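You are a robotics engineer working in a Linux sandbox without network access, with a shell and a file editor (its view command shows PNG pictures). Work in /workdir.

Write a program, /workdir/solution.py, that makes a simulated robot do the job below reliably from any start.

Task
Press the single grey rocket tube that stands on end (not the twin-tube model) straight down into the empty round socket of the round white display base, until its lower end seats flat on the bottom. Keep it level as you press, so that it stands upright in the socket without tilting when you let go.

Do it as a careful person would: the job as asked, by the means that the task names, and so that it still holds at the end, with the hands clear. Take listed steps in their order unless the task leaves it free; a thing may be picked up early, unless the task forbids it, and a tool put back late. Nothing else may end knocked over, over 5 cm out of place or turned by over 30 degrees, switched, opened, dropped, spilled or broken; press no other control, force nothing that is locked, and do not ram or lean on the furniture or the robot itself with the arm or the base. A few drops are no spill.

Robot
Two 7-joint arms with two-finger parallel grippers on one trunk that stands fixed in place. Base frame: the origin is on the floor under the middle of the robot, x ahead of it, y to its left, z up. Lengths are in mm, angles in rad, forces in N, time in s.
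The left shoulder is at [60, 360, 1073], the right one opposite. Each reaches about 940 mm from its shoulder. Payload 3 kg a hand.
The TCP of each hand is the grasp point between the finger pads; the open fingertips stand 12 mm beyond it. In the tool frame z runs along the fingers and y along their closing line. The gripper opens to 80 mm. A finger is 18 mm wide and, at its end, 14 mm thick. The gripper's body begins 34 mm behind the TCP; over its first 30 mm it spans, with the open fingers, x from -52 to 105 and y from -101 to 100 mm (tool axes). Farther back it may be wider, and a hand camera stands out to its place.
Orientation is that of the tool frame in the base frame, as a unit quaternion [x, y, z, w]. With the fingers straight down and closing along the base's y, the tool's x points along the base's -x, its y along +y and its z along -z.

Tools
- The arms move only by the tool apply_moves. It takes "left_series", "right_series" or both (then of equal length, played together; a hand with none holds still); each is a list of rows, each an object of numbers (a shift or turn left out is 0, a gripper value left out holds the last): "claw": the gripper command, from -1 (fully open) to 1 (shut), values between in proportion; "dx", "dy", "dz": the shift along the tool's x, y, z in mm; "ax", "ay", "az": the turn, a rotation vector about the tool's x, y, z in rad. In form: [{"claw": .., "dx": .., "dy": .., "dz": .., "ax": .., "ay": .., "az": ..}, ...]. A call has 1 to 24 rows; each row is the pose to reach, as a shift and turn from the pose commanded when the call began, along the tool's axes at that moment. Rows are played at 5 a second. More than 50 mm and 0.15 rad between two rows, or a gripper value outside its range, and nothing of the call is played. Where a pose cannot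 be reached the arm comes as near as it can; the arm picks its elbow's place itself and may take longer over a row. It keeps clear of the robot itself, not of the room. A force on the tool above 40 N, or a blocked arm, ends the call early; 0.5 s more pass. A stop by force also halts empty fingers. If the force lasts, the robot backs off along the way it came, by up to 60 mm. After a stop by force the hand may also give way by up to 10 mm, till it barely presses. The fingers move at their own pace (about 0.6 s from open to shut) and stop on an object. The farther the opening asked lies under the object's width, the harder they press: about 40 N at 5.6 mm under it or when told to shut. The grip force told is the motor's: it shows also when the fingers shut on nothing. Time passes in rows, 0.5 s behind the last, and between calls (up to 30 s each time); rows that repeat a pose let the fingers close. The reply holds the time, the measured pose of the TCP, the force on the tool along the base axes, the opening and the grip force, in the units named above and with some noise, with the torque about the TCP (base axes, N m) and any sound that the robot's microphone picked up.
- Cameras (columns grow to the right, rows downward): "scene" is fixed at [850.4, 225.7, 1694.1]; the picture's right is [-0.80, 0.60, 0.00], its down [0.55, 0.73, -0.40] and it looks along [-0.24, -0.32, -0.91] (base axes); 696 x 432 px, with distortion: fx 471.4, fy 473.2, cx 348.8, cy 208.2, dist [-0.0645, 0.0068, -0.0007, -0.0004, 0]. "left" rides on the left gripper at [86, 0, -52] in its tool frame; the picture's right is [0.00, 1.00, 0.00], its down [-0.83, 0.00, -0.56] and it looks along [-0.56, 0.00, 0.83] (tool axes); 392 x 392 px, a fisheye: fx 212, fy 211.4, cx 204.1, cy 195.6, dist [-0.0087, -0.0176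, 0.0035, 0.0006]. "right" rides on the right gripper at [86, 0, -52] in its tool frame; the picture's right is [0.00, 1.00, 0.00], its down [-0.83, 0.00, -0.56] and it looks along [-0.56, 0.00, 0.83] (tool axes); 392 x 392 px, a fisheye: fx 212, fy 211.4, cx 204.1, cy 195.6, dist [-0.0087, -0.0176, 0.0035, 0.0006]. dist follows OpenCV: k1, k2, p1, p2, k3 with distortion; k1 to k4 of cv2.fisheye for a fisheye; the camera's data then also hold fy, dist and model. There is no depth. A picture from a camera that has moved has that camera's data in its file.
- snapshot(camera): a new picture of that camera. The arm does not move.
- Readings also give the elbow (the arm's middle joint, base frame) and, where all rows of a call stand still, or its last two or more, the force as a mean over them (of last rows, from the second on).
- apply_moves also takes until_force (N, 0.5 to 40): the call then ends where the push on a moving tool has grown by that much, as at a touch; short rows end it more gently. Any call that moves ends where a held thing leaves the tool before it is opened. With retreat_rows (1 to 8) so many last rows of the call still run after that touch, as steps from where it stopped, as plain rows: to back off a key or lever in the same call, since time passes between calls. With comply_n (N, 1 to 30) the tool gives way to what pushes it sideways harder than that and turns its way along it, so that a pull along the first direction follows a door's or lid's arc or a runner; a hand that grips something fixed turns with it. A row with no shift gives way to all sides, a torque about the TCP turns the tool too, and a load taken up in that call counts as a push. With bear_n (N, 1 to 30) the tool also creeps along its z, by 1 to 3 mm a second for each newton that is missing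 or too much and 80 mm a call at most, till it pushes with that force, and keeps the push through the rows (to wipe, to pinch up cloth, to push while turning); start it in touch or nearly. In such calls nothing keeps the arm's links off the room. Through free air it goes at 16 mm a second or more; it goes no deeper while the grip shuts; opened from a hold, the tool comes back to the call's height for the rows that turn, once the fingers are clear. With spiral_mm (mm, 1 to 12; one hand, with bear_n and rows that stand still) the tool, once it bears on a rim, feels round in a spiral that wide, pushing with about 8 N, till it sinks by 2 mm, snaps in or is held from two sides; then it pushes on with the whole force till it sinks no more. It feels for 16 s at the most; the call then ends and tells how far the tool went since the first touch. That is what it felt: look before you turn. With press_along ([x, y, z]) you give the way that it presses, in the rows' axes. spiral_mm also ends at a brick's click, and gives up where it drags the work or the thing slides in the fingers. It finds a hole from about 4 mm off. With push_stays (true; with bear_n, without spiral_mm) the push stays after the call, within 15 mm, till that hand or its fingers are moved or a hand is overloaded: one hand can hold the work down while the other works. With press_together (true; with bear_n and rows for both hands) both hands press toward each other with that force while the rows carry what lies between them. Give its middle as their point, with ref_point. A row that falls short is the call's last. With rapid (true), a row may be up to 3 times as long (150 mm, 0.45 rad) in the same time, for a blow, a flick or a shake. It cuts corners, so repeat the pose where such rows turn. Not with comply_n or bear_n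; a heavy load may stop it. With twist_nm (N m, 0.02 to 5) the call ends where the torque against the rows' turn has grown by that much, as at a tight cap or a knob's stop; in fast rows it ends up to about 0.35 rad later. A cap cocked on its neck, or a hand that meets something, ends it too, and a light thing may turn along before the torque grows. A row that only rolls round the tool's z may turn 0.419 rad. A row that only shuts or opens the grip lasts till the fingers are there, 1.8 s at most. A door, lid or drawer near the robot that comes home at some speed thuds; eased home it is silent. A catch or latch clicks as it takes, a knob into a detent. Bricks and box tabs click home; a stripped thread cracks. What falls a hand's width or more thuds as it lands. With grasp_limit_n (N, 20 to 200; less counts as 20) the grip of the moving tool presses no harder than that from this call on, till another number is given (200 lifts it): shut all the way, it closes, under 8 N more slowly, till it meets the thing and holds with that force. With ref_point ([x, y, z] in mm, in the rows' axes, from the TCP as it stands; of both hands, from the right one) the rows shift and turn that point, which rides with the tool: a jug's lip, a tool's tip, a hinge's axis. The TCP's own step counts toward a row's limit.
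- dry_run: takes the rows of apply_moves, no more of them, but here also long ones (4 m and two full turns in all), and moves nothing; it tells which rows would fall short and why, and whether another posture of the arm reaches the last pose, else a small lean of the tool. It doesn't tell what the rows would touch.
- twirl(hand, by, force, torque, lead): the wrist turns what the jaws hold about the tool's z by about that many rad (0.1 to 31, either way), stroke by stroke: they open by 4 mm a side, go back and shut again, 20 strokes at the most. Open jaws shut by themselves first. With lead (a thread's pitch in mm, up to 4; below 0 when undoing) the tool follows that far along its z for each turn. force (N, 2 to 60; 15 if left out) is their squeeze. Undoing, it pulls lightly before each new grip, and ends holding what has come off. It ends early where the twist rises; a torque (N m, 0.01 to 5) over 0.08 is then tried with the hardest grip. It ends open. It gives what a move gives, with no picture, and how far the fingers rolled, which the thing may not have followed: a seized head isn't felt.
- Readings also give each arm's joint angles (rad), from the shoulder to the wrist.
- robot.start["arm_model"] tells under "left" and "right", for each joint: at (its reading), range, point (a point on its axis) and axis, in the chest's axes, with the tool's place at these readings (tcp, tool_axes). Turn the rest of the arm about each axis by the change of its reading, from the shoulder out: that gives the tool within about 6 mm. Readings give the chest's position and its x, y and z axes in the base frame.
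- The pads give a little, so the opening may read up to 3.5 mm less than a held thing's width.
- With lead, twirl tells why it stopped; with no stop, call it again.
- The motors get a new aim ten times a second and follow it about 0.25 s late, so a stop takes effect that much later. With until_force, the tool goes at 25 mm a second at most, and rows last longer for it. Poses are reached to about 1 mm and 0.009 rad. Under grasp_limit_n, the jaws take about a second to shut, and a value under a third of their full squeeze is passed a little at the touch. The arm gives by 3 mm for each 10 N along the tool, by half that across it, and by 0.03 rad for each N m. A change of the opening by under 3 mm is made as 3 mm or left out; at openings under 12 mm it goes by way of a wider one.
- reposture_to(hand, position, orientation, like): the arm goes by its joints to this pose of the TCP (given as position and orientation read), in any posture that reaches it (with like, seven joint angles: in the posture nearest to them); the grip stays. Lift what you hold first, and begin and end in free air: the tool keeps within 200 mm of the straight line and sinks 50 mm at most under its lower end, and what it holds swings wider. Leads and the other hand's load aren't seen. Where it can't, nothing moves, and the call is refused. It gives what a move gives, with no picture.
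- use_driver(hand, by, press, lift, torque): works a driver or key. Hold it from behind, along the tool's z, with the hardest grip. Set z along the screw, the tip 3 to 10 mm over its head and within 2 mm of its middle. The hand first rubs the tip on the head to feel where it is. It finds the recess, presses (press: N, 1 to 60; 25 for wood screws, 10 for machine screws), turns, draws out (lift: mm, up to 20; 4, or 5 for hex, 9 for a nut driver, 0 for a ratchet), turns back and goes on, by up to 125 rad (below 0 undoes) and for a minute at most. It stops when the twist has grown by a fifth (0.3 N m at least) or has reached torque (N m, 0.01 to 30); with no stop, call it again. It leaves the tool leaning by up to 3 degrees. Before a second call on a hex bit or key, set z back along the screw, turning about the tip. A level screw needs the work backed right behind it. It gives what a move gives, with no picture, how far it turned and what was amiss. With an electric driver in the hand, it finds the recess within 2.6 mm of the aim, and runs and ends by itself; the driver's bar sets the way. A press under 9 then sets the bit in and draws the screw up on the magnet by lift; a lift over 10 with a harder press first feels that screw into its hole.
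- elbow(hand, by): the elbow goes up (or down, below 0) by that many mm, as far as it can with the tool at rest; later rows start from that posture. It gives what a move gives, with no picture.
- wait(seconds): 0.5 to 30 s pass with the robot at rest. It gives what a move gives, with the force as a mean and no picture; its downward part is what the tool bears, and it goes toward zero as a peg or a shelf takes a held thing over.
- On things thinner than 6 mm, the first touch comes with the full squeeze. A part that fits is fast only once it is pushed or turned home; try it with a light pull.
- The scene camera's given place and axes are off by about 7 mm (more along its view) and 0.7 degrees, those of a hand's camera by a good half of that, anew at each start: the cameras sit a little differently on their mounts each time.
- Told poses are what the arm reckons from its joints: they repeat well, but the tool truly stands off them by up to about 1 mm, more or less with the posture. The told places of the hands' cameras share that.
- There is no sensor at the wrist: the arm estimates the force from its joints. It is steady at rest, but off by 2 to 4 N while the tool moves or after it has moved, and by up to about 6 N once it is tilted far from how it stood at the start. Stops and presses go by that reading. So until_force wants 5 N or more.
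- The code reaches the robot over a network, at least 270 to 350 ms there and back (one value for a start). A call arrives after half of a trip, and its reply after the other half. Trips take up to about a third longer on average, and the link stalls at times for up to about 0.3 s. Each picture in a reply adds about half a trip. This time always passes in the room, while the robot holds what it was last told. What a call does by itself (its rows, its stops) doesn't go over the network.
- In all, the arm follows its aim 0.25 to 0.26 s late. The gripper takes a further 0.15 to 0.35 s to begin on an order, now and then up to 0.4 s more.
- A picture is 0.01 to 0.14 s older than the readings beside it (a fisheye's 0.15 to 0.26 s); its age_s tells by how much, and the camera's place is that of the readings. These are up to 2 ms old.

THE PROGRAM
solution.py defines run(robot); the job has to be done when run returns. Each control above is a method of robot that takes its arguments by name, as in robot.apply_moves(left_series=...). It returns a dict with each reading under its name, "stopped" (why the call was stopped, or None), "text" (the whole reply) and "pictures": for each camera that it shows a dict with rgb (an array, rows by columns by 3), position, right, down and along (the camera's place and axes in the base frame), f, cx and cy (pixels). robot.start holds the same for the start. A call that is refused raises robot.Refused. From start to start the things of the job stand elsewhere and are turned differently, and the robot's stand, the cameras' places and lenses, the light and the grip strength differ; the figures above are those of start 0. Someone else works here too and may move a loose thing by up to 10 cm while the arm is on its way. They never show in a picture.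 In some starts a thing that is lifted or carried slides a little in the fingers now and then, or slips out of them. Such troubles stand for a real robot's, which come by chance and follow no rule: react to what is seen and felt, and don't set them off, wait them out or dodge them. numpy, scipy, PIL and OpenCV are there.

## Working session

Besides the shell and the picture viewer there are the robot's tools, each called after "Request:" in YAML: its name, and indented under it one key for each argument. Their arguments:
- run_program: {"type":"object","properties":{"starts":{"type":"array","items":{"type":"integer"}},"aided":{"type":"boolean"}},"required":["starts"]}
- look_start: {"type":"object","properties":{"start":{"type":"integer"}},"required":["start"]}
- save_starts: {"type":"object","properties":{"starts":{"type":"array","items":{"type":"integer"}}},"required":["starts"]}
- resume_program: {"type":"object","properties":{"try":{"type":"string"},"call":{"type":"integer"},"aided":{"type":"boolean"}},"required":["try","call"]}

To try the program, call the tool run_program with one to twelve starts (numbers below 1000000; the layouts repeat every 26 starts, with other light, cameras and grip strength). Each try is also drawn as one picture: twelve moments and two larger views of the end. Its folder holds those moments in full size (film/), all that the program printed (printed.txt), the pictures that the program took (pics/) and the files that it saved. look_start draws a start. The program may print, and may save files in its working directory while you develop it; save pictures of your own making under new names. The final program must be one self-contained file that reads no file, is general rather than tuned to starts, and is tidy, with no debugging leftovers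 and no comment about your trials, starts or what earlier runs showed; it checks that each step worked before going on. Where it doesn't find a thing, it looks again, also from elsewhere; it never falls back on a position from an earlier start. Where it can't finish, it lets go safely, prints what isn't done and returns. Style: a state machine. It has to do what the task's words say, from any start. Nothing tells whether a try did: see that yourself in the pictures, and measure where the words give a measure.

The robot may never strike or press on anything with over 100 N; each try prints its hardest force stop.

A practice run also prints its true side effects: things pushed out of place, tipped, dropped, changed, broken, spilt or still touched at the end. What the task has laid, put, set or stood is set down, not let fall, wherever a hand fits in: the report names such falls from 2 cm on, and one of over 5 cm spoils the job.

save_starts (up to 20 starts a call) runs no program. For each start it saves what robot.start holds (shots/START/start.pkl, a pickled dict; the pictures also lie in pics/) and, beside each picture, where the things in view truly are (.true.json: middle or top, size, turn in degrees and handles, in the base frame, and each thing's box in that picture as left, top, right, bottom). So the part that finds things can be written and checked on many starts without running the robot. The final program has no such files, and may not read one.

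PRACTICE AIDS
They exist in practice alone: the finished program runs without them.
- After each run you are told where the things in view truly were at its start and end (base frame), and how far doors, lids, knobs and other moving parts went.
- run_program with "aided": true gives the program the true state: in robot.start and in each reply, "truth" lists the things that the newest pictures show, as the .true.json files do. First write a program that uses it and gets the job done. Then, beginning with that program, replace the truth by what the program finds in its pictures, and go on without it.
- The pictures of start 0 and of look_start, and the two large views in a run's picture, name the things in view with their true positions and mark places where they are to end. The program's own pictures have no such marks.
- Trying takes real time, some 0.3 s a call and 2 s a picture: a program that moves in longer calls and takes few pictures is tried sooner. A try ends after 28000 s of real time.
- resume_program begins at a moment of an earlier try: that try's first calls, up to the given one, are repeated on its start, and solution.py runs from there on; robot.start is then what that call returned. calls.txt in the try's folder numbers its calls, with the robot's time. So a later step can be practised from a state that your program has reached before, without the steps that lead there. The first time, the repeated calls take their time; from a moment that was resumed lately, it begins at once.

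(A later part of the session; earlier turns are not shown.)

View /workdir/pics/ov0.png

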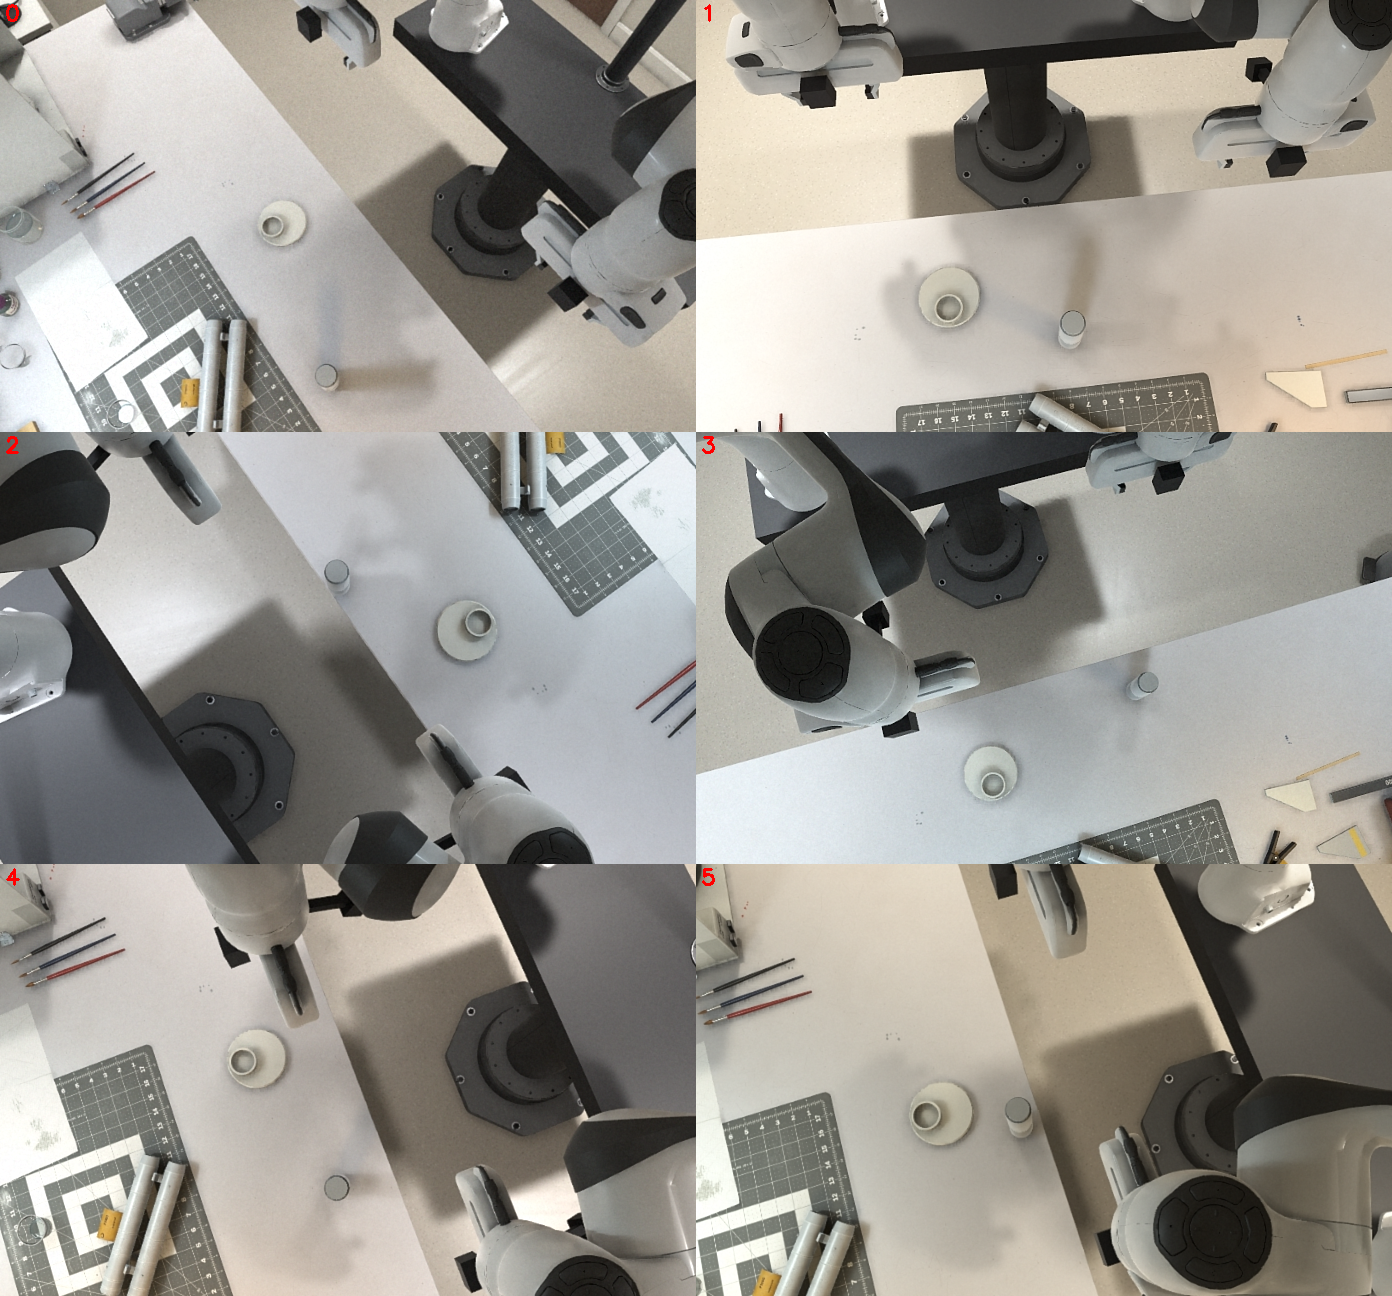

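View /workdir/pics/ov6.png

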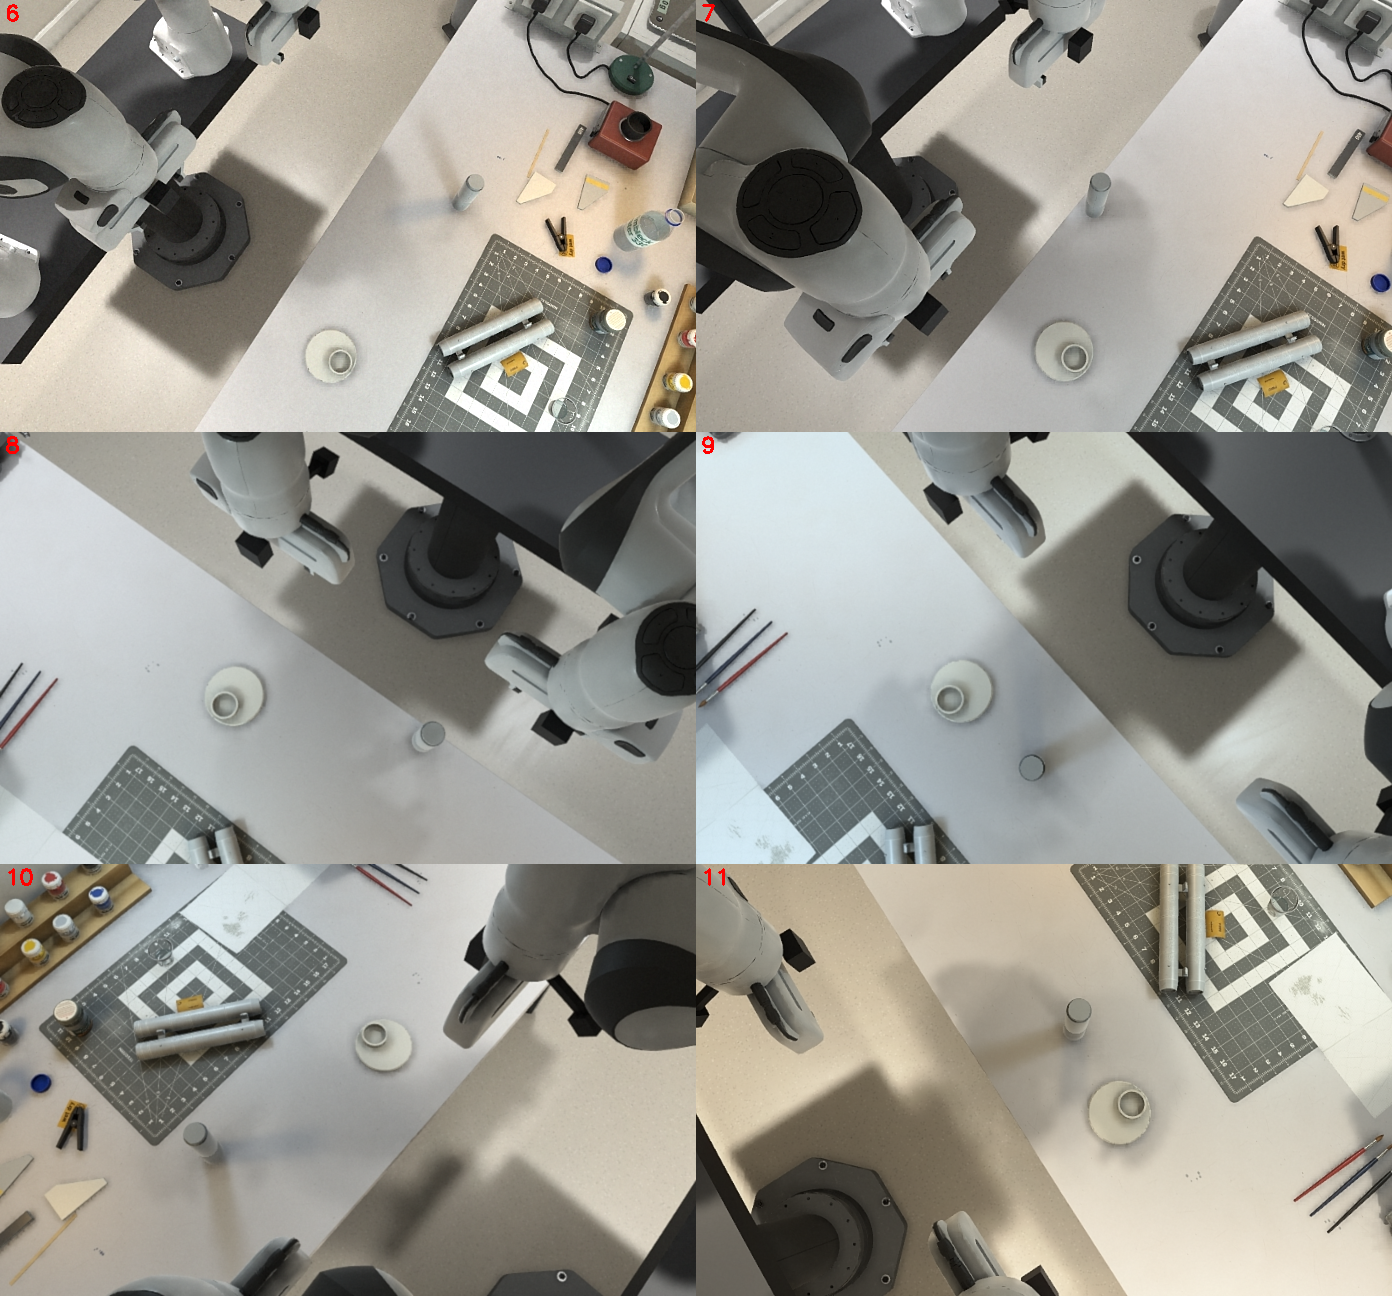

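View /workdir/pics/ov12.png

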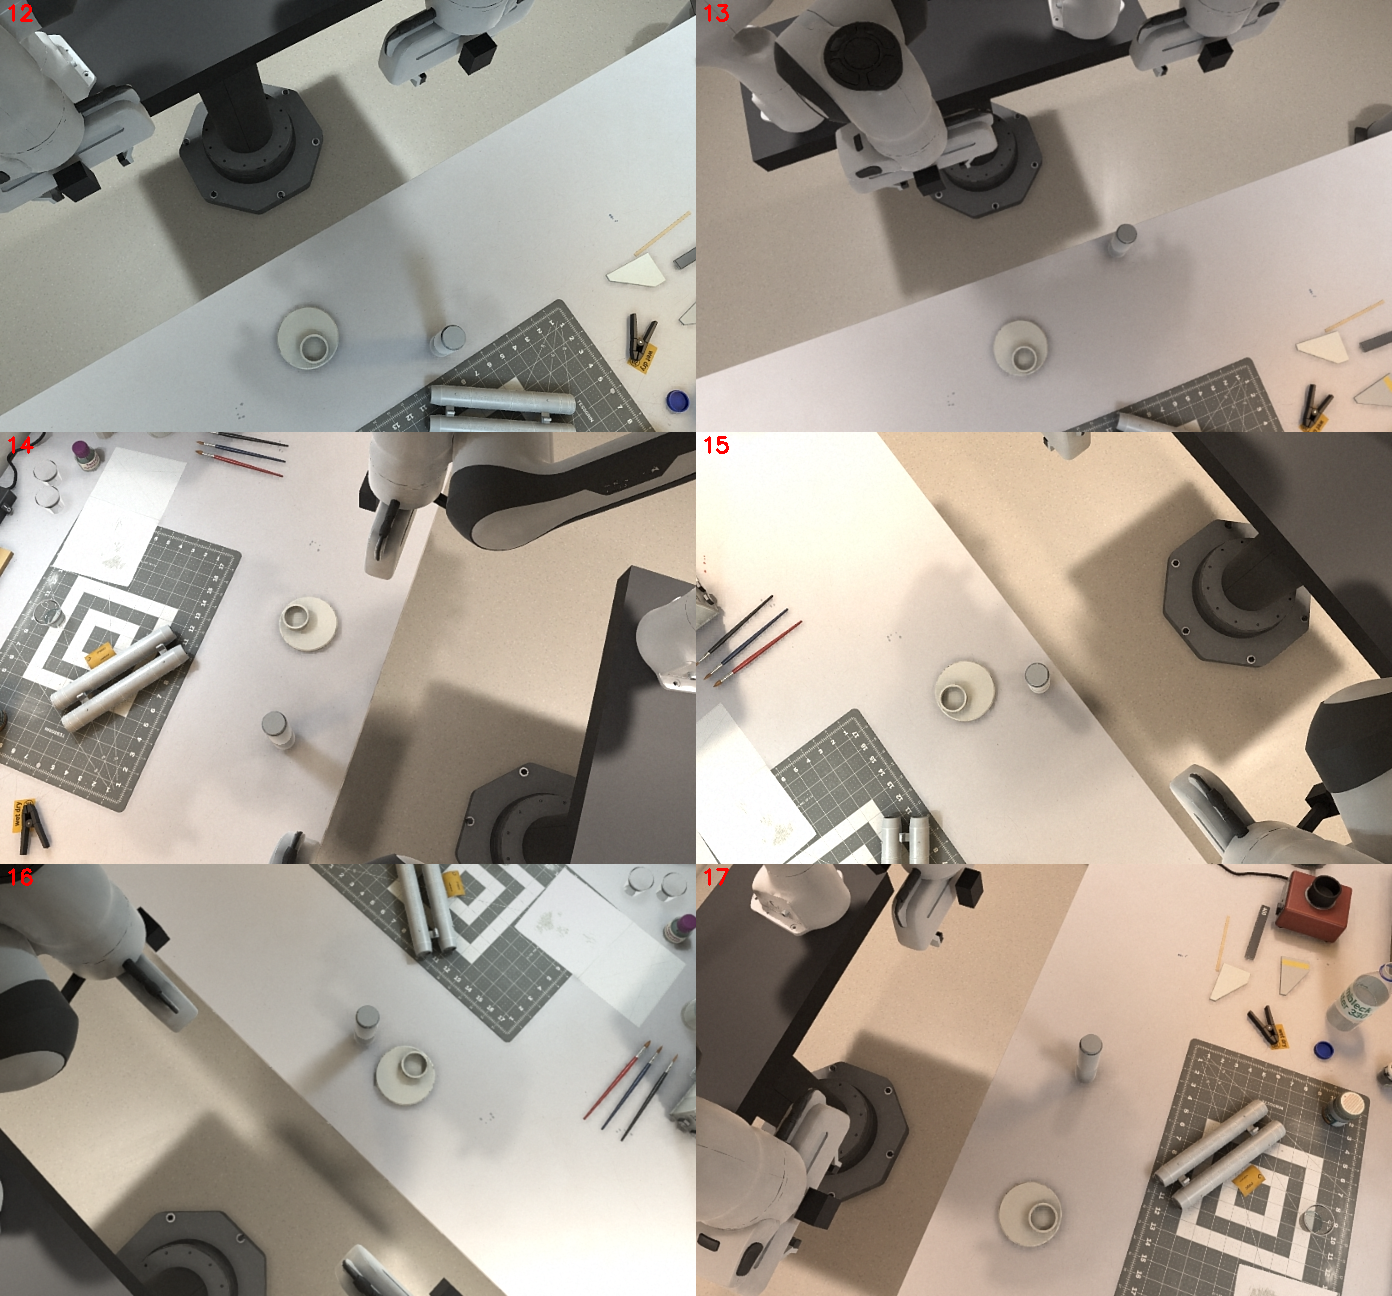

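View /workdir/pics/ov18.png

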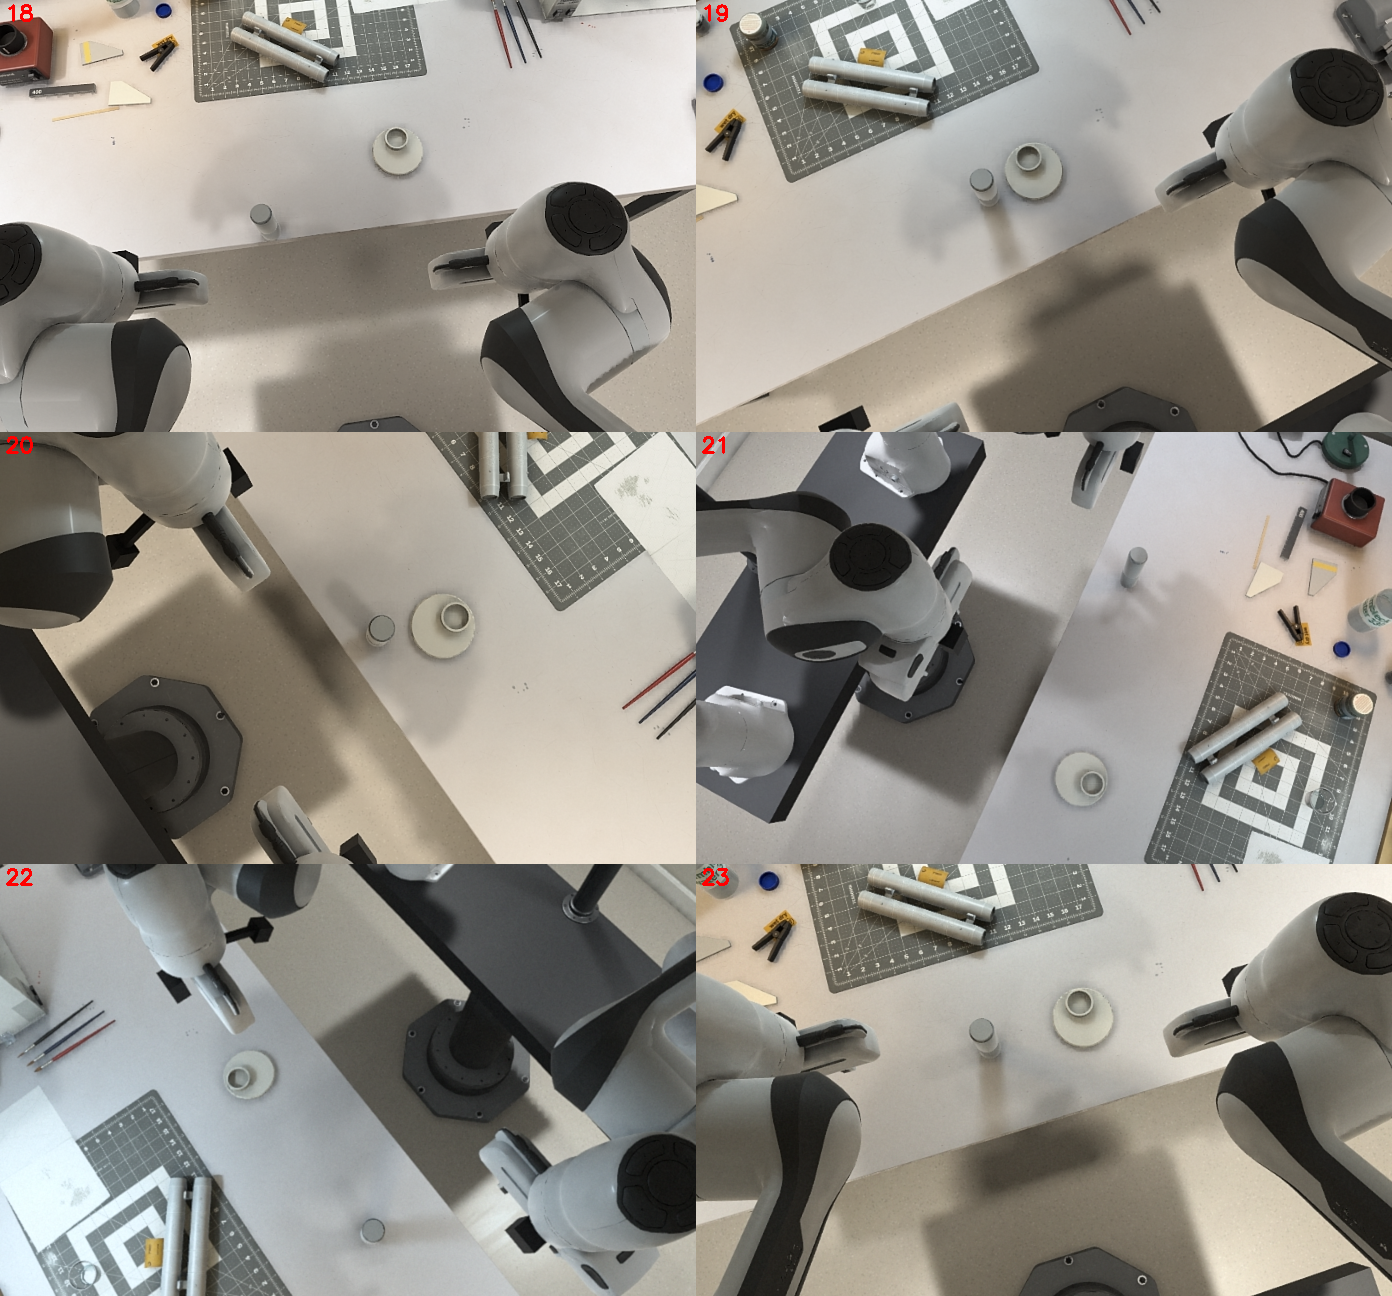

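```bash
cd /workdir; cat > zoom.py <<'E'
import pickle, json, numpy as np, cv2
rows=[]
tiles=[]
for s in range(16):
    d=pickle.load(open(f'shots/{s}/start.pkl','rb'))
    im=d['pictures']['scene']['rgb'][:,:,::-1]
    im=cv2.copyMakeBorder(im,60,60,60,60,0)
    for x in json.load(open(f'shots/{s}/pics/000_scene.true.json'))['things']:
        if x['name'] in('rocket core stage','display base'):
            b=x['box'];cx=(b[0]+b[2])//2+60;cy=(b[1]+b[3])//2+60
            tiles.append(cv2.resize(im[cy-40:cy+40,cx-40:cx+40],(240,240),interpolation=cv2.INTER_CUBIC))
cv2.imwrite('pics/zoom.png',np.vstack([np.hstack(tiles[i:i+6]) for i in range(0,30,6)]))
tiles=[]
for s in range(6):
    d=pickle.load(open(f'shots/{s}/start.pkl','rb'))
    for c in ('left','right'): tiles.append(d['pictures'][c]['rgb'][:,:,::-1])
cv2.imwrite('pics/hands.png',np.vstack([np.hstack(tiles[i:i+4]) for i in range(0,12,4)]))
E
python3 zoom.py
```

```text
(no output)
```

View /workdir/pics/zoom.png

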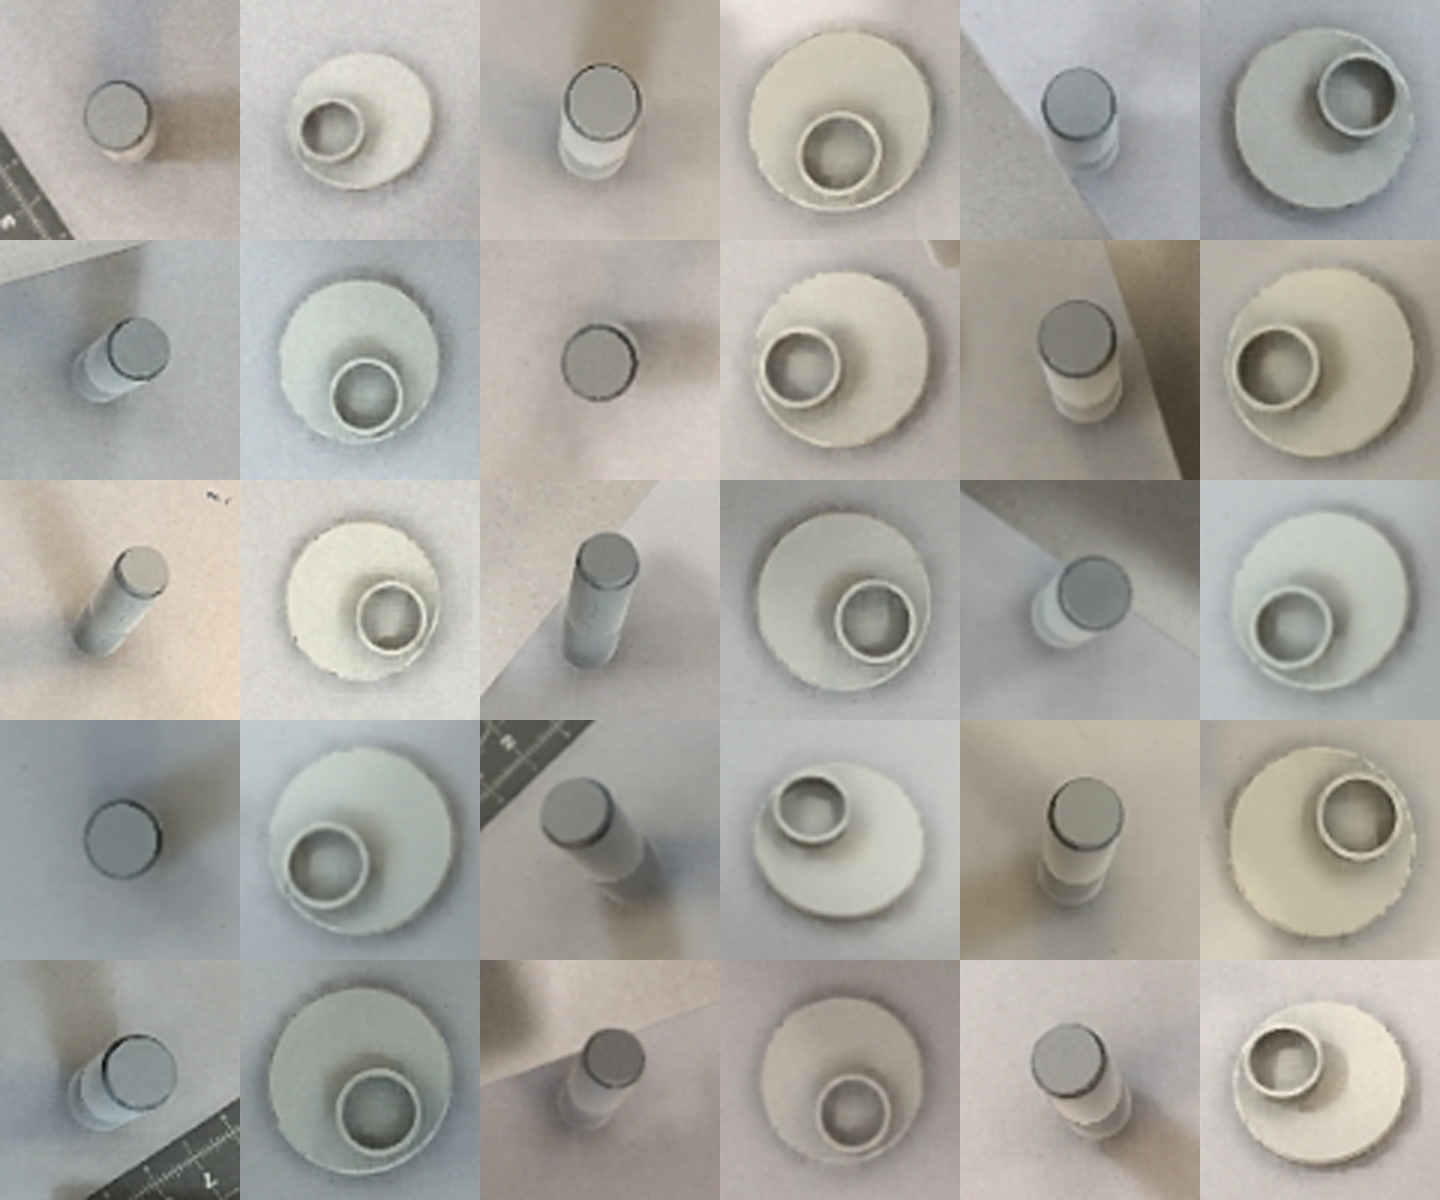

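View /workdir/pics/hands.png

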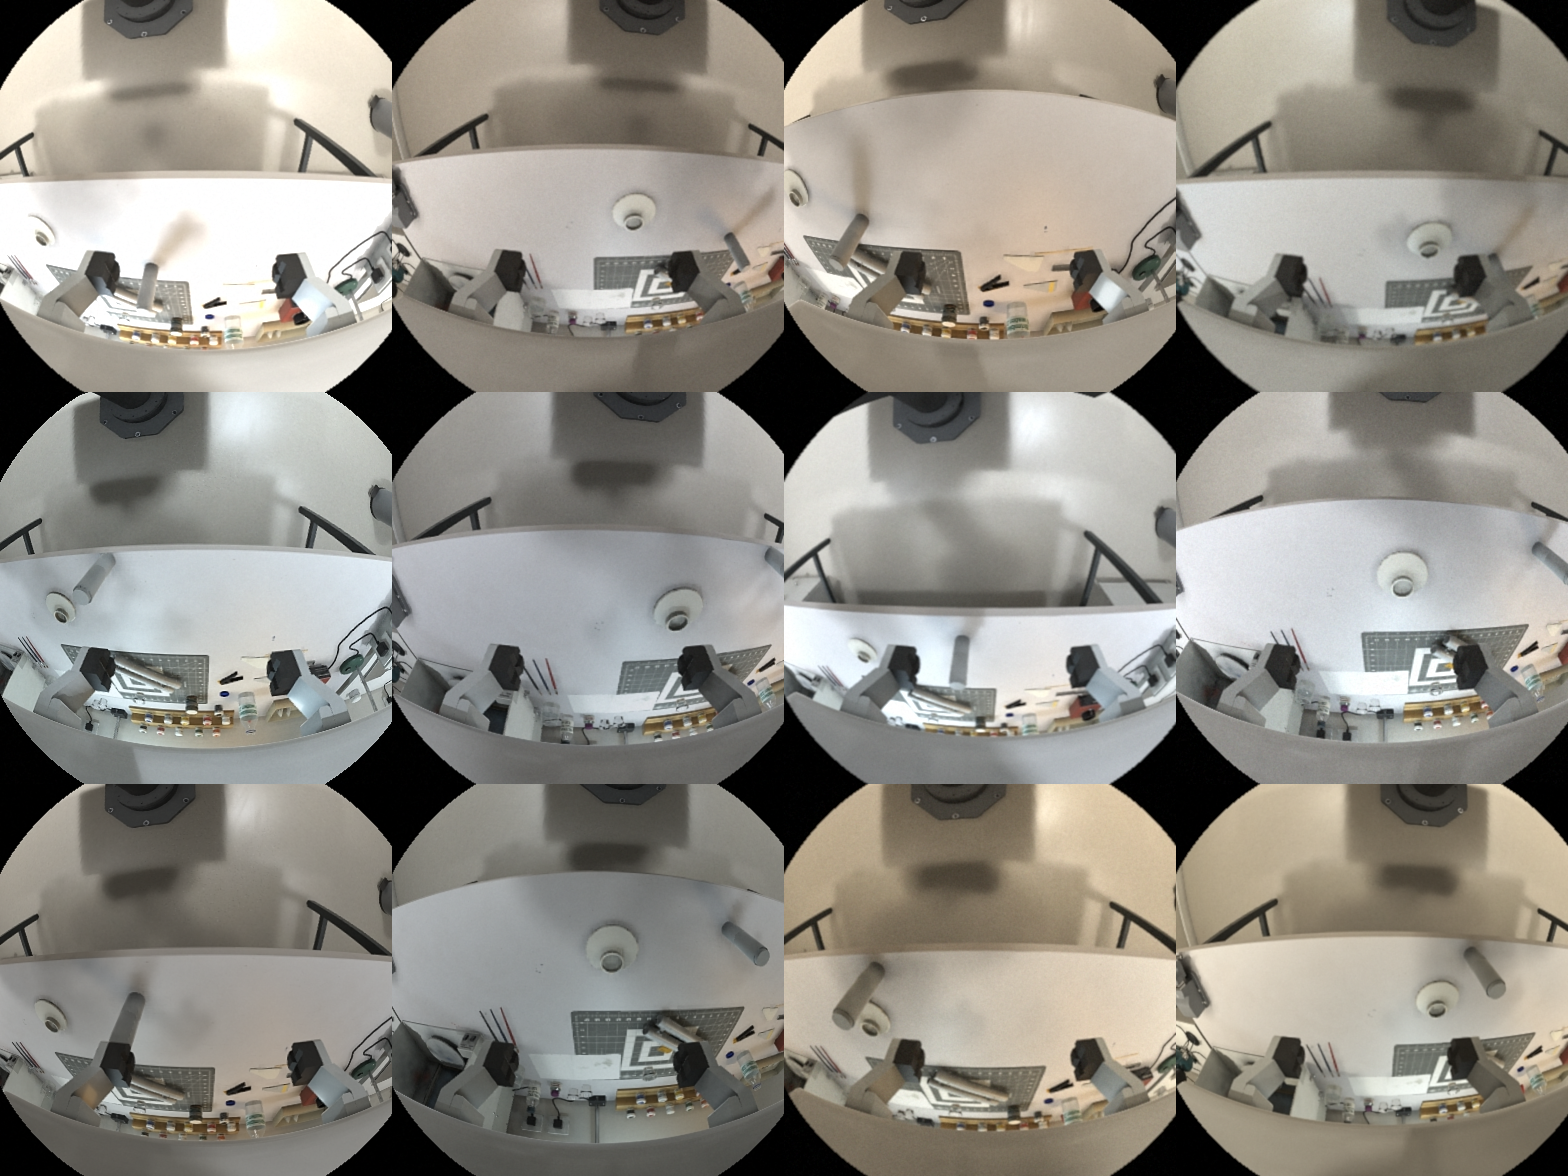

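```bash
mkdir -p /workdir/dev; cd /workdir/dev; cat > base.py <<'E'
import math, pickle
import numpy as np
from scipy.spatial.transform import Rotation as Rot
SH={'left':np.array([60.,360,1073]),'right':np.array([60.,-360,1073])}
def frame(yaw,tilt):
    return (Rot.from_euler('z',yaw)*Rot.from_euler('y',-tilt)).as_matrix()@np.diag([-1.,1,-1])
def az(hand,p): return math.atan2(p[1]-SH[hand][1],p[0]-SH[hand][0])
class H:
    def __init__(s,robot):
        s.r=robot; s.last=robot.start; s.truth={}; s.note(robot.start); s.n=0
    def note(s,r):
        for k,v in r.items():
            if k not in('pictures',): s.last={**s.last,k:v}
        for t in r.get('truth',[]) or []: s.truth[t['name']]=t
        return r
    def pose(s,h): return np.array(s.last[h+'_position']),Rot.from_quat(s.last[h+'_orientation']).as_matrix()
    def rows(s,h,p,R,step=45,claw=None,hold=0,n=None):
        p0,R0=s.pose(h); d=R0.T@(np.array(p)-p0); w=Rot.from_matrix(R0.T@R).as_rotvec()
        n=n or max(1,math.ceil(np.linalg.norm(d)/step),math.ceil(np.linalg.norm(w)/0.14))
        out=[]
        for i in list(range(1,n+1))+[n]*hold:
            f=i/n; row=dict(zip(('dx','dy','dz','ax','ay','az'),map(float,np.r_[d*f,w*f])))
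            if claw is not None: row['claw']=claw
            out.append(row)
        return out
    def go(s,h,p,R=None,step=45,claw=None,hold=0,say=True,**kw):
        if R is None: R=s.pose(h)[1]
        while True:
            rows=s.rows(h,p,R,step,claw,hold)
            r=s.note(s.r.apply_moves(**{h+'_series':rows[:24]},**kw))
            if len(rows)<=24 or r['stopped']: break
        if say: s.say(h,r,p,R)
        return r
    def say(s,h,r,p=None,R=None):
        P,Q=s.pose(h)
        print('t',r['time'],h,P,'err',None if p is None else np.round(P-p,1),None if R is None else np.round(Rot.from_matrix(Q@R.T).as_rotvec(),3),'F',r[h+'_force'],'T',r[h+'_wrist_torque'],'w',r[h+'_width'],r[h+'_grip_force'],'stop',r['stopped'],'pics',list(r.get('pictures',{})))
    def claw(s,h,c,**kw):
        r=s.note(s.r.apply_moves(**{h+'_series':[{'claw':c}]},**kw)); s.say(h,r); return r
    def snap(s,c,tag=None):
        r=s.note(s.r.snapshot(camera=c)); s.n+=1
        pickle.dump({'pic':r['pictures'][c],'truth':dict(s.truth),'read':{k:v for k,v in s.last.items() if k not in('pictures','arm_model')},'cam':c},open(f's{s.n:02d}_{c}_{tag}.pkl','wb'))
        return r['pictures'][c]
E
cat > e1.py <<'E'
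def run(robot):
    h=H(robot); print(robot.start.get('truth'))
    T=np.array(h.truth['rocket core stage']['centre']); S=np.array(h.truth['display base socket']['top'])
    h.go('left',[450,420,1080],frame(0,0))
    a=az('right',S)
    h.go('right',[S[0],S[1],960],frame(a,0)); h.snap('right','socket')
    h.go('right',[S[0],S[1],860],frame(a,0)); h.snap('right','socket')
    h.go('right',[S[0]-10,S[1],880],frame(a,0.7)); h.snap('right','socket')
    h.go('right',[S[0],S[1],980],frame(a,0))
    b=az('right',T)
    r=h.go('right',[T[0],T[1],980],frame(b,0)); h.snap('right','tube'); print(r['text'])
    T=np.array(h.truth['rocket core stage']['centre']); print(T)
    h.go('right',[T[0],T[1],950],frame(b,0))
    h.go('right',[T[0],T[1],905],frame(b,0),step=15); h.snap('right','tube')
    r=h.claw('right',1); print(r['text']);h.snap('right','held'); print(h.truth)
    h.go('right',[T[0],T[1],950],frame(b,0),step=15); h.snap('right','held'); print(h.truth)
    S=np.array(h.truth['display base socket']['top'])
    h.go('right',[S[0],S[1],950],frame(a,0),step=30); h.snap('right','over'); print(h.truth)
    h.go('right',[S[0],S[1],935],frame(a,0),step=30); h.snap('right','over'); print(h.truth)
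    for z in range(930,900,-2):
        r=h.go('right',[S[0],S[1],z],frame(a,0),hold=2)
        if abs(r['right_force'][2])>25 or r['stopped']: break
    print(r['text'])
    h.snap('right','in'); print(h.truth)
    h.claw('right',-1)
    h.go('right',[S[0],S[1],1000],frame(a,0)); h.snap('right','done'); print(h.truth)
E
cat base.py e1.py > ../solution.py
```

```text
(no output)
```

Request:
run_program:
  starts: [4]
  aided: true

```text
start 4: the program ran to its end; ended at 52 s after 40 calls; force stops 0; side effects: core stage broken; picture: runs/003_start4/film.png
truly, at the start (base frame, mm): rocket core stage middle [639.0, 143.0, 862.0], turned 33.0 degrees; display base socket top [717.0, -100.0, 808.0], turned -90.0 degrees; display base middle [695.0, -100.0, 810.0], turned -90.0 degrees
truly, at the end (base frame, mm): rocket core stage middle [8396.0, -20952.0, -59938.0], turned 33.0 degrees; display base socket top [717.0, -101.0, 808.0], turned -90.0 degrees; display base middle [695.0, -101.0, 810.0], turned -90.0 degrees; twin booster model middle [953.0, 96.0, 818.0], turned -126.0 degrees; curled sandpaper middle [1010.0, 73.0, 804.0], its own corners [[1010.0, 102.0, 802.0], [984.0, 62.0, 802.0], [1011.0, 44.0, 802.0], [1037.0, 85.0, 802.0]], 100% lying open; cutting mat middle [1022.0, 51.0, 801.0], turned -90.0 degrees; wide brush middle [943.0, -367.0, 804.0], turned 1.0 degrees; round brush middle [951.0, -394.0, 804.0], turned 4.0 degrees; fine brush middle [960.0, -427.0, 804.0], turned 7.0 degrees; paper towel middle [1111.0, -193.0, 802.0], its own corners [[1025.0, -59.0, 805.0], [1042.0, -338.0, 801.0], [1196.0, -329.0, 800.0], [1179.0, -50.0, 805.0]], 100% lying open
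truly, parts that move: black clamp handle turns from 0 (shut) to 40 (open) degrees: -0 at the start, -0 to -0 on the way, -0 at the end
36.0, 125.0], 'yaw': 33.0, 'tilt': 0, 'foot_top_z': [-60000.0, -59875.0]}, 'display base socket': {'name': 'display base socket', 'top': [717.0, -101.0, 808.0], 'size': [39.0, 39.0], 'yaw': -90.0}, 'display base': {'name': 'display base', 'centre': [695.0, -101.0, 810.0], 'size': [100.0, 100.0, 20.0], 'yaw': -90.0, 'tilt': 0, 'foot_top_z': [800.0, 820.0]}, 'twin booster model': {'name': 'twin booster model', 'centre': [953.0, 96.0, 818.0], 'size': [222.0, 75.0, 33.0], 'yaw': -126.0, 'tilt': 0, 'foot_top_z': [802.0, 835.0]}, 'curled sandpaper': {'name': 'curled sandpaper', 'centre': [1010.0, 73.0, 804.0], 'corners': [[1037.0, 85.0, 802.0], [1010.0, 102.0, 802.0], [984.0, 62.0, 802.0], [1011.0, 44.0, 802.0]], 'top_z': 807.0, 'own_corners': [[1010.0, 102.0, 802.0], [984.0, 62.0, 802.0], [1011.0, 44.0, 802.0], [1037.0, 85.0, 802.0]], 'lies_open': 1.0}, 'cutting mat': {'name': 'cutting mat', 'centre': [1022.0, 51.0, 801.0], 'size': [484.0, 331.0, 2.0], 'yaw': -90.0, 'tilt': 0, 'foot_top_z': [800.0, 802.0]}, 'wide brush': {'name': 'wide brush', 'centre': [943.0, -367.0, 804.0], 'size': [187.0, 8.0, 8.0], 'yaw': 1.0, 'tilt': 23, 'foot_top_z': [797.0, 811.0]}, 'round brush': {'name': 'round brush', 'centre': [951.0, -394.0, 804.0], 'size': [187.0, 8.0, 8.0], 'yaw': 4.0, 'tilt': 23, 'foot_top_z': [797.0, 811.0]}, 'fine brush': {'name': 'fine brush', 'centre': [960.0, -427.0, 804.0], 'size': [187.0, 8.0, 8.0], 'yaw': 7.0, 'tilt': 22, 'foot_top_z': [797.0, 811.0]}, 'paper towel': {'name': 'paper towel', 'centre': [1111.0, -193.0, 802.0], 'corners': [[1196.0, -329.0, 800.0], [1179.0, -50.0, 805.0], [1025.0, -59.0, 805.0], [1042.0, -338.0, 801.0]],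 'top_z': 805.0, 'own_corners': [[1025.0, -59.0, 805.0], [1042.0, -338.0, 801.0], [1196.0, -329.0, 800.0], [1179.0, -50.0, 805.0]], 'lies_open': 1.0}, 'water cup': {'name': 'water cup', 'centre': [1117.0, 40.0, 821.0], 'size': [45.0, 44.0, 38.0], 'yaw': -90.0, 'tilt': 0, 'foot_top_z': [802.0, 840.0]}, 'unpainted model wing': {'name': 'unpainted model wing', 'centre': [900.0, 425.0, 802.0], 'size': [90.0, 56.0, 4.0], 'yaw': -95.0, 'tilt': 0, 'foot_top_z': [800.0, 804.0]}, 'black clamp handle': {'name': 'black clamp handle', 'centre': [975.0, 355.0, 807.0], 'moves': 'turns', 'axis': [0.01, 0.0, -1.0], 'pivot': [985.0, 357.0, 807.0], 'now': -0.0, 'shut_open': [0.0, 40.0]}, 'spring clamp': {'name': 'spring clamp', 'centre': [987.0, 367.0, 807.0], 'size': [74.0, 28.0, 13.0], 'yaw': -52.0, 'tilt': 0, 'foot_top_z': [800.0, 813.0]}}
```

```bash
cd /workdir; ls runs/003_start4 runs/003_start4/pics; cut -c1-330 runs/003_start4/printed.txt | grep -v '^left_' | head -70; cat runs/003_start4/calls.txt | cut -c1-150 | head -24
```

```text
runs/003_start4:
calls.txt
film
film.png
pics
printed.txt
s01_right_socket.pkl
s02_right_socket.pkl
s03_right_socket.pkl
s04_right_tube.pkl
s05_right_tube.pkl
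s06_right_held.pkl
s07_right_held.pkl
s08_right_over.pkl
s09_right_over.pkl
s10_right_in.pkl
s11_right_done.pkl
solution.py

runs/003_start4/pics:
000_left.json
000_left.png
000_right.json
000_right.png
000_scene.json
000_scene.png
003_right.json
003_right.png
006_right.json
006_right.png
008_right.json
008_right.png
012_right.json
012_right.png
016_right.json
016_right.png
018_right.json
018_right.png
020_right.json
020_right.png
023_right.json
023_right.png
025_right.json
025_right.png
045_right.json
045_right.png
049_right.json
049_right.png
[{'name': 'rocket core stage', 'centre': [639.0, 143.0, 862.0], 'size': [36.0, 36.0, 125.0], 'yaw': 33.0, 'tilt': 0, 'foot_top_z': [800.0, 925.0]}, {'name': 'display base socket', 'top': [717.0, -100.0, 808.0], 'size': [39.0, 39.0], 'yaw': -90.0}, {'name': 'display base', 'centre': [695.0, -100.0, 810.0], 'size': [100.0, 100.0, 
t 1.5 left [ 449.5  420.3 1079.8] err [-0.5  0.3 -0.2] [-0.004 -0.002  0.   ] F [-0.2, 0.1, 0.0] T [-0.05, -0.04, -0.08] w 79.9 0.2 stop None pics []
t 3.3 right [716.7 -99.8 960.2] err [-0.3  0.2  0.2] [-0.     0.002  0.001] F [0.3, -1.2, -1.2] T [0.3, 0.12, 0.12] w 79.9 0.0 stop None pics []
t 5.4 right [717.5 -99.8 859.8] err [ 0.5  0.2 -0.2] [ 0.    -0.002 -0.   ] F [2.4, -1.5, -2.2] T [0.11, 0.18, 0.1] w 79.9 0.1 stop None pics []
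t 7.9 right [ 706.9 -100.3  880.5] err [-0.1 -0.3  0.5] [ 0.002  0.    -0.001] F [0.7, -0.5, -3.5] T [-0.05, -0.22, 0.08] w 79.9 0.1 stop None pics []
t 10.5 right [717.  -99.8 979.7] err [ 0.   0.2 -0.3] [ 0.002  0.    -0.   ] F [1.5, -1.4, -1.5] T [0.23, 0.11, 0.17] w 79.9 0.0 stop None pics []
t 12.6 right [638.1 143.5 978.2] err [-0.9  0.5 -1.8] [-0.003  0.001  0.004] F [-0.8, -1.9, -1.7] T [0.0, -0.12, 0.04] w 79.9 0.0 stop None pics []
time: 12.6
right_position: [638.1, 143.5, 978.2]
right_orientation: [-0.352, 0.936, -0.001, -0.001]
right_force: [-0.8, -1.9, -1.7]
right_wrist_torque: [0.0, -0.12, 0.04]
right_width: 79.9
right_grip_force: 0.0
right_joint angles: [0.581, 0.84, 0.23, 1.056, -0.182, 1.269, 0.073]
right_elbow: [290.9, -186.1, 1224.1]
right joints allow a turn about the tool's z of: [2.094, -3.84]
chest position: [-0.0, 0.3, 1073.1]
chest axes: [[1.0, 0.0002, 0.0], [-0.0002, 1.0, -0.0002], [0.0, 0.0002, 1.0]]
[639. 143. 862.]
t 14.1 right [638.9 142.6 951. ] err [-0.1 -0.4  1. ] [-0.004 -0.001 -0.005] F [1.6, -1.2, -0.7] T [0.12, 0.12, 0.03] w 79.9 0.1 stop None pics []
t 15.8 right [639.  143.1 904.4] err [ 0.   0.1 -0.6] [ 0.003 -0.001  0.004] F [1.0, -1.4, -0.8] T [0.14, 0.02, 0.13] w 79.9 0.1 stop None pics []
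t 18.5 right [639.  143.1 904.1] err None None F [0.9, -1.4, -1.3] T [0.12, 0.0, 0.09] w 0.0 29.3 stop None pics []
time: 18.5
right_position: [639.0, 143.1, 904.1]
right_orientation: [-0.352, 0.936, 0.001, 0.001]
right_force: [0.9, -1.4, -1.3]
right_mean force: [0.89, -1.47, -1.42]
right_wrist_torque: [0.12, 0.0, 0.09]
right_width: 0.0
right_grip_force: 29.3
right_joint angles: [0.576, 0.904, 0.22, 1.136, -0.19, 1.117, 0.08]
right_elbow: [300.1, -182.0, 1205.0]
right joints allow a turn about the tool's z of: [2.094, -4.014]
chest position: [-0.0, 0.1, 1073.1]
chest axes: [[1.0, 0.0, 0.0], [0.0, 1.0, 0.0], [0.0, 0.0, 1.0]]
heard: crash
{'rocket core stage': {'name': 'rocket core stage', 'centre': [8396.0, -20952.0, -59938.0], 'size': [36.0, 36.0, 125.0], 'yaw': 33.0, 'tilt': 0, 'foot_top_z': [-60000.0, -59875.0]}, 'display base socket': {'name': 'display base socket', 'top': [717.0, -100.0, 808.0], 'size': [39.0, 39.0], 'yaw': -90.0}, 'display base': {'name': 
t 20.7 right [639.3 142.7 950. ] err [ 0.3 -0.3  0. ] [-0.003  0.001 -0.005] F [0.2, -0.6, -1.0] T [0.02, 0.03, 0.2] w 0.0 29.3 stop None pics []
{'rocket core stage': {'name': 'rocket core stage', 'centre': [8396.0, -20952.0, -59938.0], 'size': [36.0, 36.0, 125.0], 'yaw': 33.0, 'tilt': 0, 'foot_top_z': [-60000.0, -59875.0]}, 'display base socket': {'name': 'display base socket', 'top': [717.0, -100.0, 808.0], 'size': [39.0, 39.0], 'yaw': -90.0}, 'display base': {'name': 
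t 23.8 right [717.7 -99.2 950.3] err [0.7 0.8 0.3] [ 0.004 -0.001  0.005] F [2.3, -0.6, -0.6] T [0.07, 0.26, 0.17] w 0.0 29.3 stop None pics []
{'rocket core stage': {'name': 'rocket core stage', 'centre': [8396.0, -20952.0, -59938.0], 'size': [36.0, 36.0, 125.0], 'yaw': 33.0, 'tilt': 0, 'foot_top_z': [-60000.0, -59875.0]}, 'display base socket': {'name': 'display base socket', 'top': [717.0, -100.0, 808.0], 'size': [39.0, 39.0], 'yaw': -90.0}, 'display base': {'name': 
t 25.5 right [ 717.3 -100.3  935.1] err [ 0.3 -0.3  0.1] [ 0.    -0.002 -0.   ] F [2.9, -1.0, -0.5] T [0.03, 0.21, 0.03] w 0.0 29.3 stop None pics []
{'rocket core stage': {'name': 'rocket core stage', 'centre': [8396.0, -20952.0, -59938.0], 'size': [36.0, 36.0, 125.0], 'yaw': 33.0, 'tilt': 0, 'foot_top_z': [-60000.0, -59875.0]}, 'display base socket': {'name': 'display base socket', 'top': [717.0, -100.0, 808.0], 'size': [39.0, 39.0], 'yaw': -90.0}, 'display base': {'name': 
t 27.4 right [716.6 -99.8 930. ] err [-0.4  0.2  0. ] [-0.008  0.    -0.002] F [2.9, -0.7, -1.1] T [0.0, 0.28, 0.12] w 0.0 29.4 stop None pics []
t 28.9 right [ 717.6 -100.2  927.9] err [ 0.6 -0.2 -0.1] [ 0.005  0.005 -0.002] F [2.6, -1.2, -0.6] T [0.05, 0.18, 0.09] w 0.0 29.9 stop None pics []
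t 30.3 right [716.5 -99.8 926. ] err [-0.5  0.2  0. ] [ 0.    -0.002 -0.002] F [2.8, -1.5, -0.9] T [0.2, 0.21, 0.08] w 0.0 29.3 stop None pics []
t 31.8 right [717.2 -99.7 923.3] err [ 0.2  0.3 -0.7] [ 0.    -0.002  0.007] F [2.0, -2.2, -0.3] T [0.19, 0.17, 0.15] w 0.0 29.5 stop None pics []
t 33.2 right [ 717.  -100.9  922.3] err [ 0.  -0.9  0.3] [ 0.    -0.002 -0.   ] F [1.7, -2.7, -0.7] T [0.2, 0.11, 0.14] w 0.0 29.2 stop None pics []
t 34.6 right [717.2 -99.8 920.6] err [0.2 0.2 0.6] [ 0.    -0.002 -0.   ] F [1.1, -3.0, -0.3] T [0.31, 0.02, 0.08] w 0.0 29.8 stop None pics []
t 36.1 right [716.8 -99.5 918.1] err [-0.2  0.5  0.1] [-0.003  0.006 -0.002] F [1.1, -2.6, -1.3] T [0.18, 0.2, 0.07] w 0.0 29.6 stop None pics []
t 37.5 right [716.8 -99.6 916.1] err [-0.2  0.4  0.1] [-0.003  0.006 -0.002] F [1.6, -2.5, -1.4] T [0.29, 0.23, 0.08] w 0.0 29.5 stop None pics []
t 38.9 right [ 716.9 -100.3  914. ] err [-0.1 -0.3  0. ] [ 0.003 -0.007  0.007] F [1.7, -1.7, -0.8] T [0.17, 0.0, 0.1] w 0.0 29.0 stop None pics []
t 40.4 right [ 717.3 -100.7  911. ] err [ 0.3 -0.7 -1. ] [-0.001  0.004 -0.002] F [0.9, -2.3, -1.1] T [0.18, 0.04, 0.13] w 0.0 30.0 stop None pics []
t 41.8 right [716.9 -99.5 910.3] err [-0.1  0.5  0.3] [-0.001  0.004 -0.002] F [0.8, -1.9, -0.6] T [0.08, 0.04, 0.24] w 0.0 29.6 stop None pics []
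t 43.2 right [716.7 -99.6 908.1] err [-0.3  0.4  0.1] [ 0.005 -0.007 -0.   ] F [1.0, -1.3, -0.9] T [0.12, 0.01, 0.25] w 0.0 29.2 stop None pics []
t 44.9 right [ 717.3 -101.   905.9] err [ 0.3 -1.  -0.1] [-0.001  0.004 -0.002] F [0.8, -1.6, -0.6] T [0.12, -0.01, 0.1] w 0.0 29.6 stop None pics []
t 46.3 right [716.7 -99.7 904.6] err [-0.3  0.3  0.6] [-0.004 -0.003  0.003] F [-0.3, -1.5, -1.0] T [0.18, -0.13, 0.07] w 0.0 29.5 stop None pics []
t 47.7 right [716.9 -99.5 902.2] err [-0.1  0.5  0.2] [-0.004 -0.003  0.003] F [-0.3, -1.6, -1.2] T [0.07, -0.09, 0.09] w 0.0 29.6 stop None pics []
time: 47.7
right_position: [716.9, -99.5, 902.2]
right_orientation: [-0.189, 0.982, -0.002, 0.001]
right_force: [-0.3, -1.6, -1.2]
right_mean force: [-0.35, -1.62, -1.26]
right_wrist_torque: [0.07, -0.09, 0.09]
right_width: 0.0
right_grip_force: 29.6
right_joint angles: [0.281, 0.67, 0.12, 1.539, -0.098, 0.935, 0.052]
right_elbow: [308.1, -278.0, 1270.2]
right joints allow a turn about the tool's z of: [2.443, -4.014]
1 1.5 s apply_moves
2 3.3 s apply_moves
3 3.7 s snapshot
4 5.4 s apply_moves
5 5.8 s snapshot
6 7.9 s apply_moves
7 8.2 s snapshot
8 10.5 s apply_moves
9 12.6 s apply_moves
10 12.9 s snapshot
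11 14.1 s apply_moves
12 15.8 s apply_moves
13 16.1 s snapshot
14 18.5 s apply_moves
15 18.9 s snapshot
16 20.7 s apply_moves
17 21.0 s snapshot
18 23.8 s apply_moves
19 24.1 s snapshot
20 25.5 s apply_moves
21 25.9 s snapshot
22 27.4 s apply_moves
23 28.9 s apply_moves
24 30.3 s apply_moves
```

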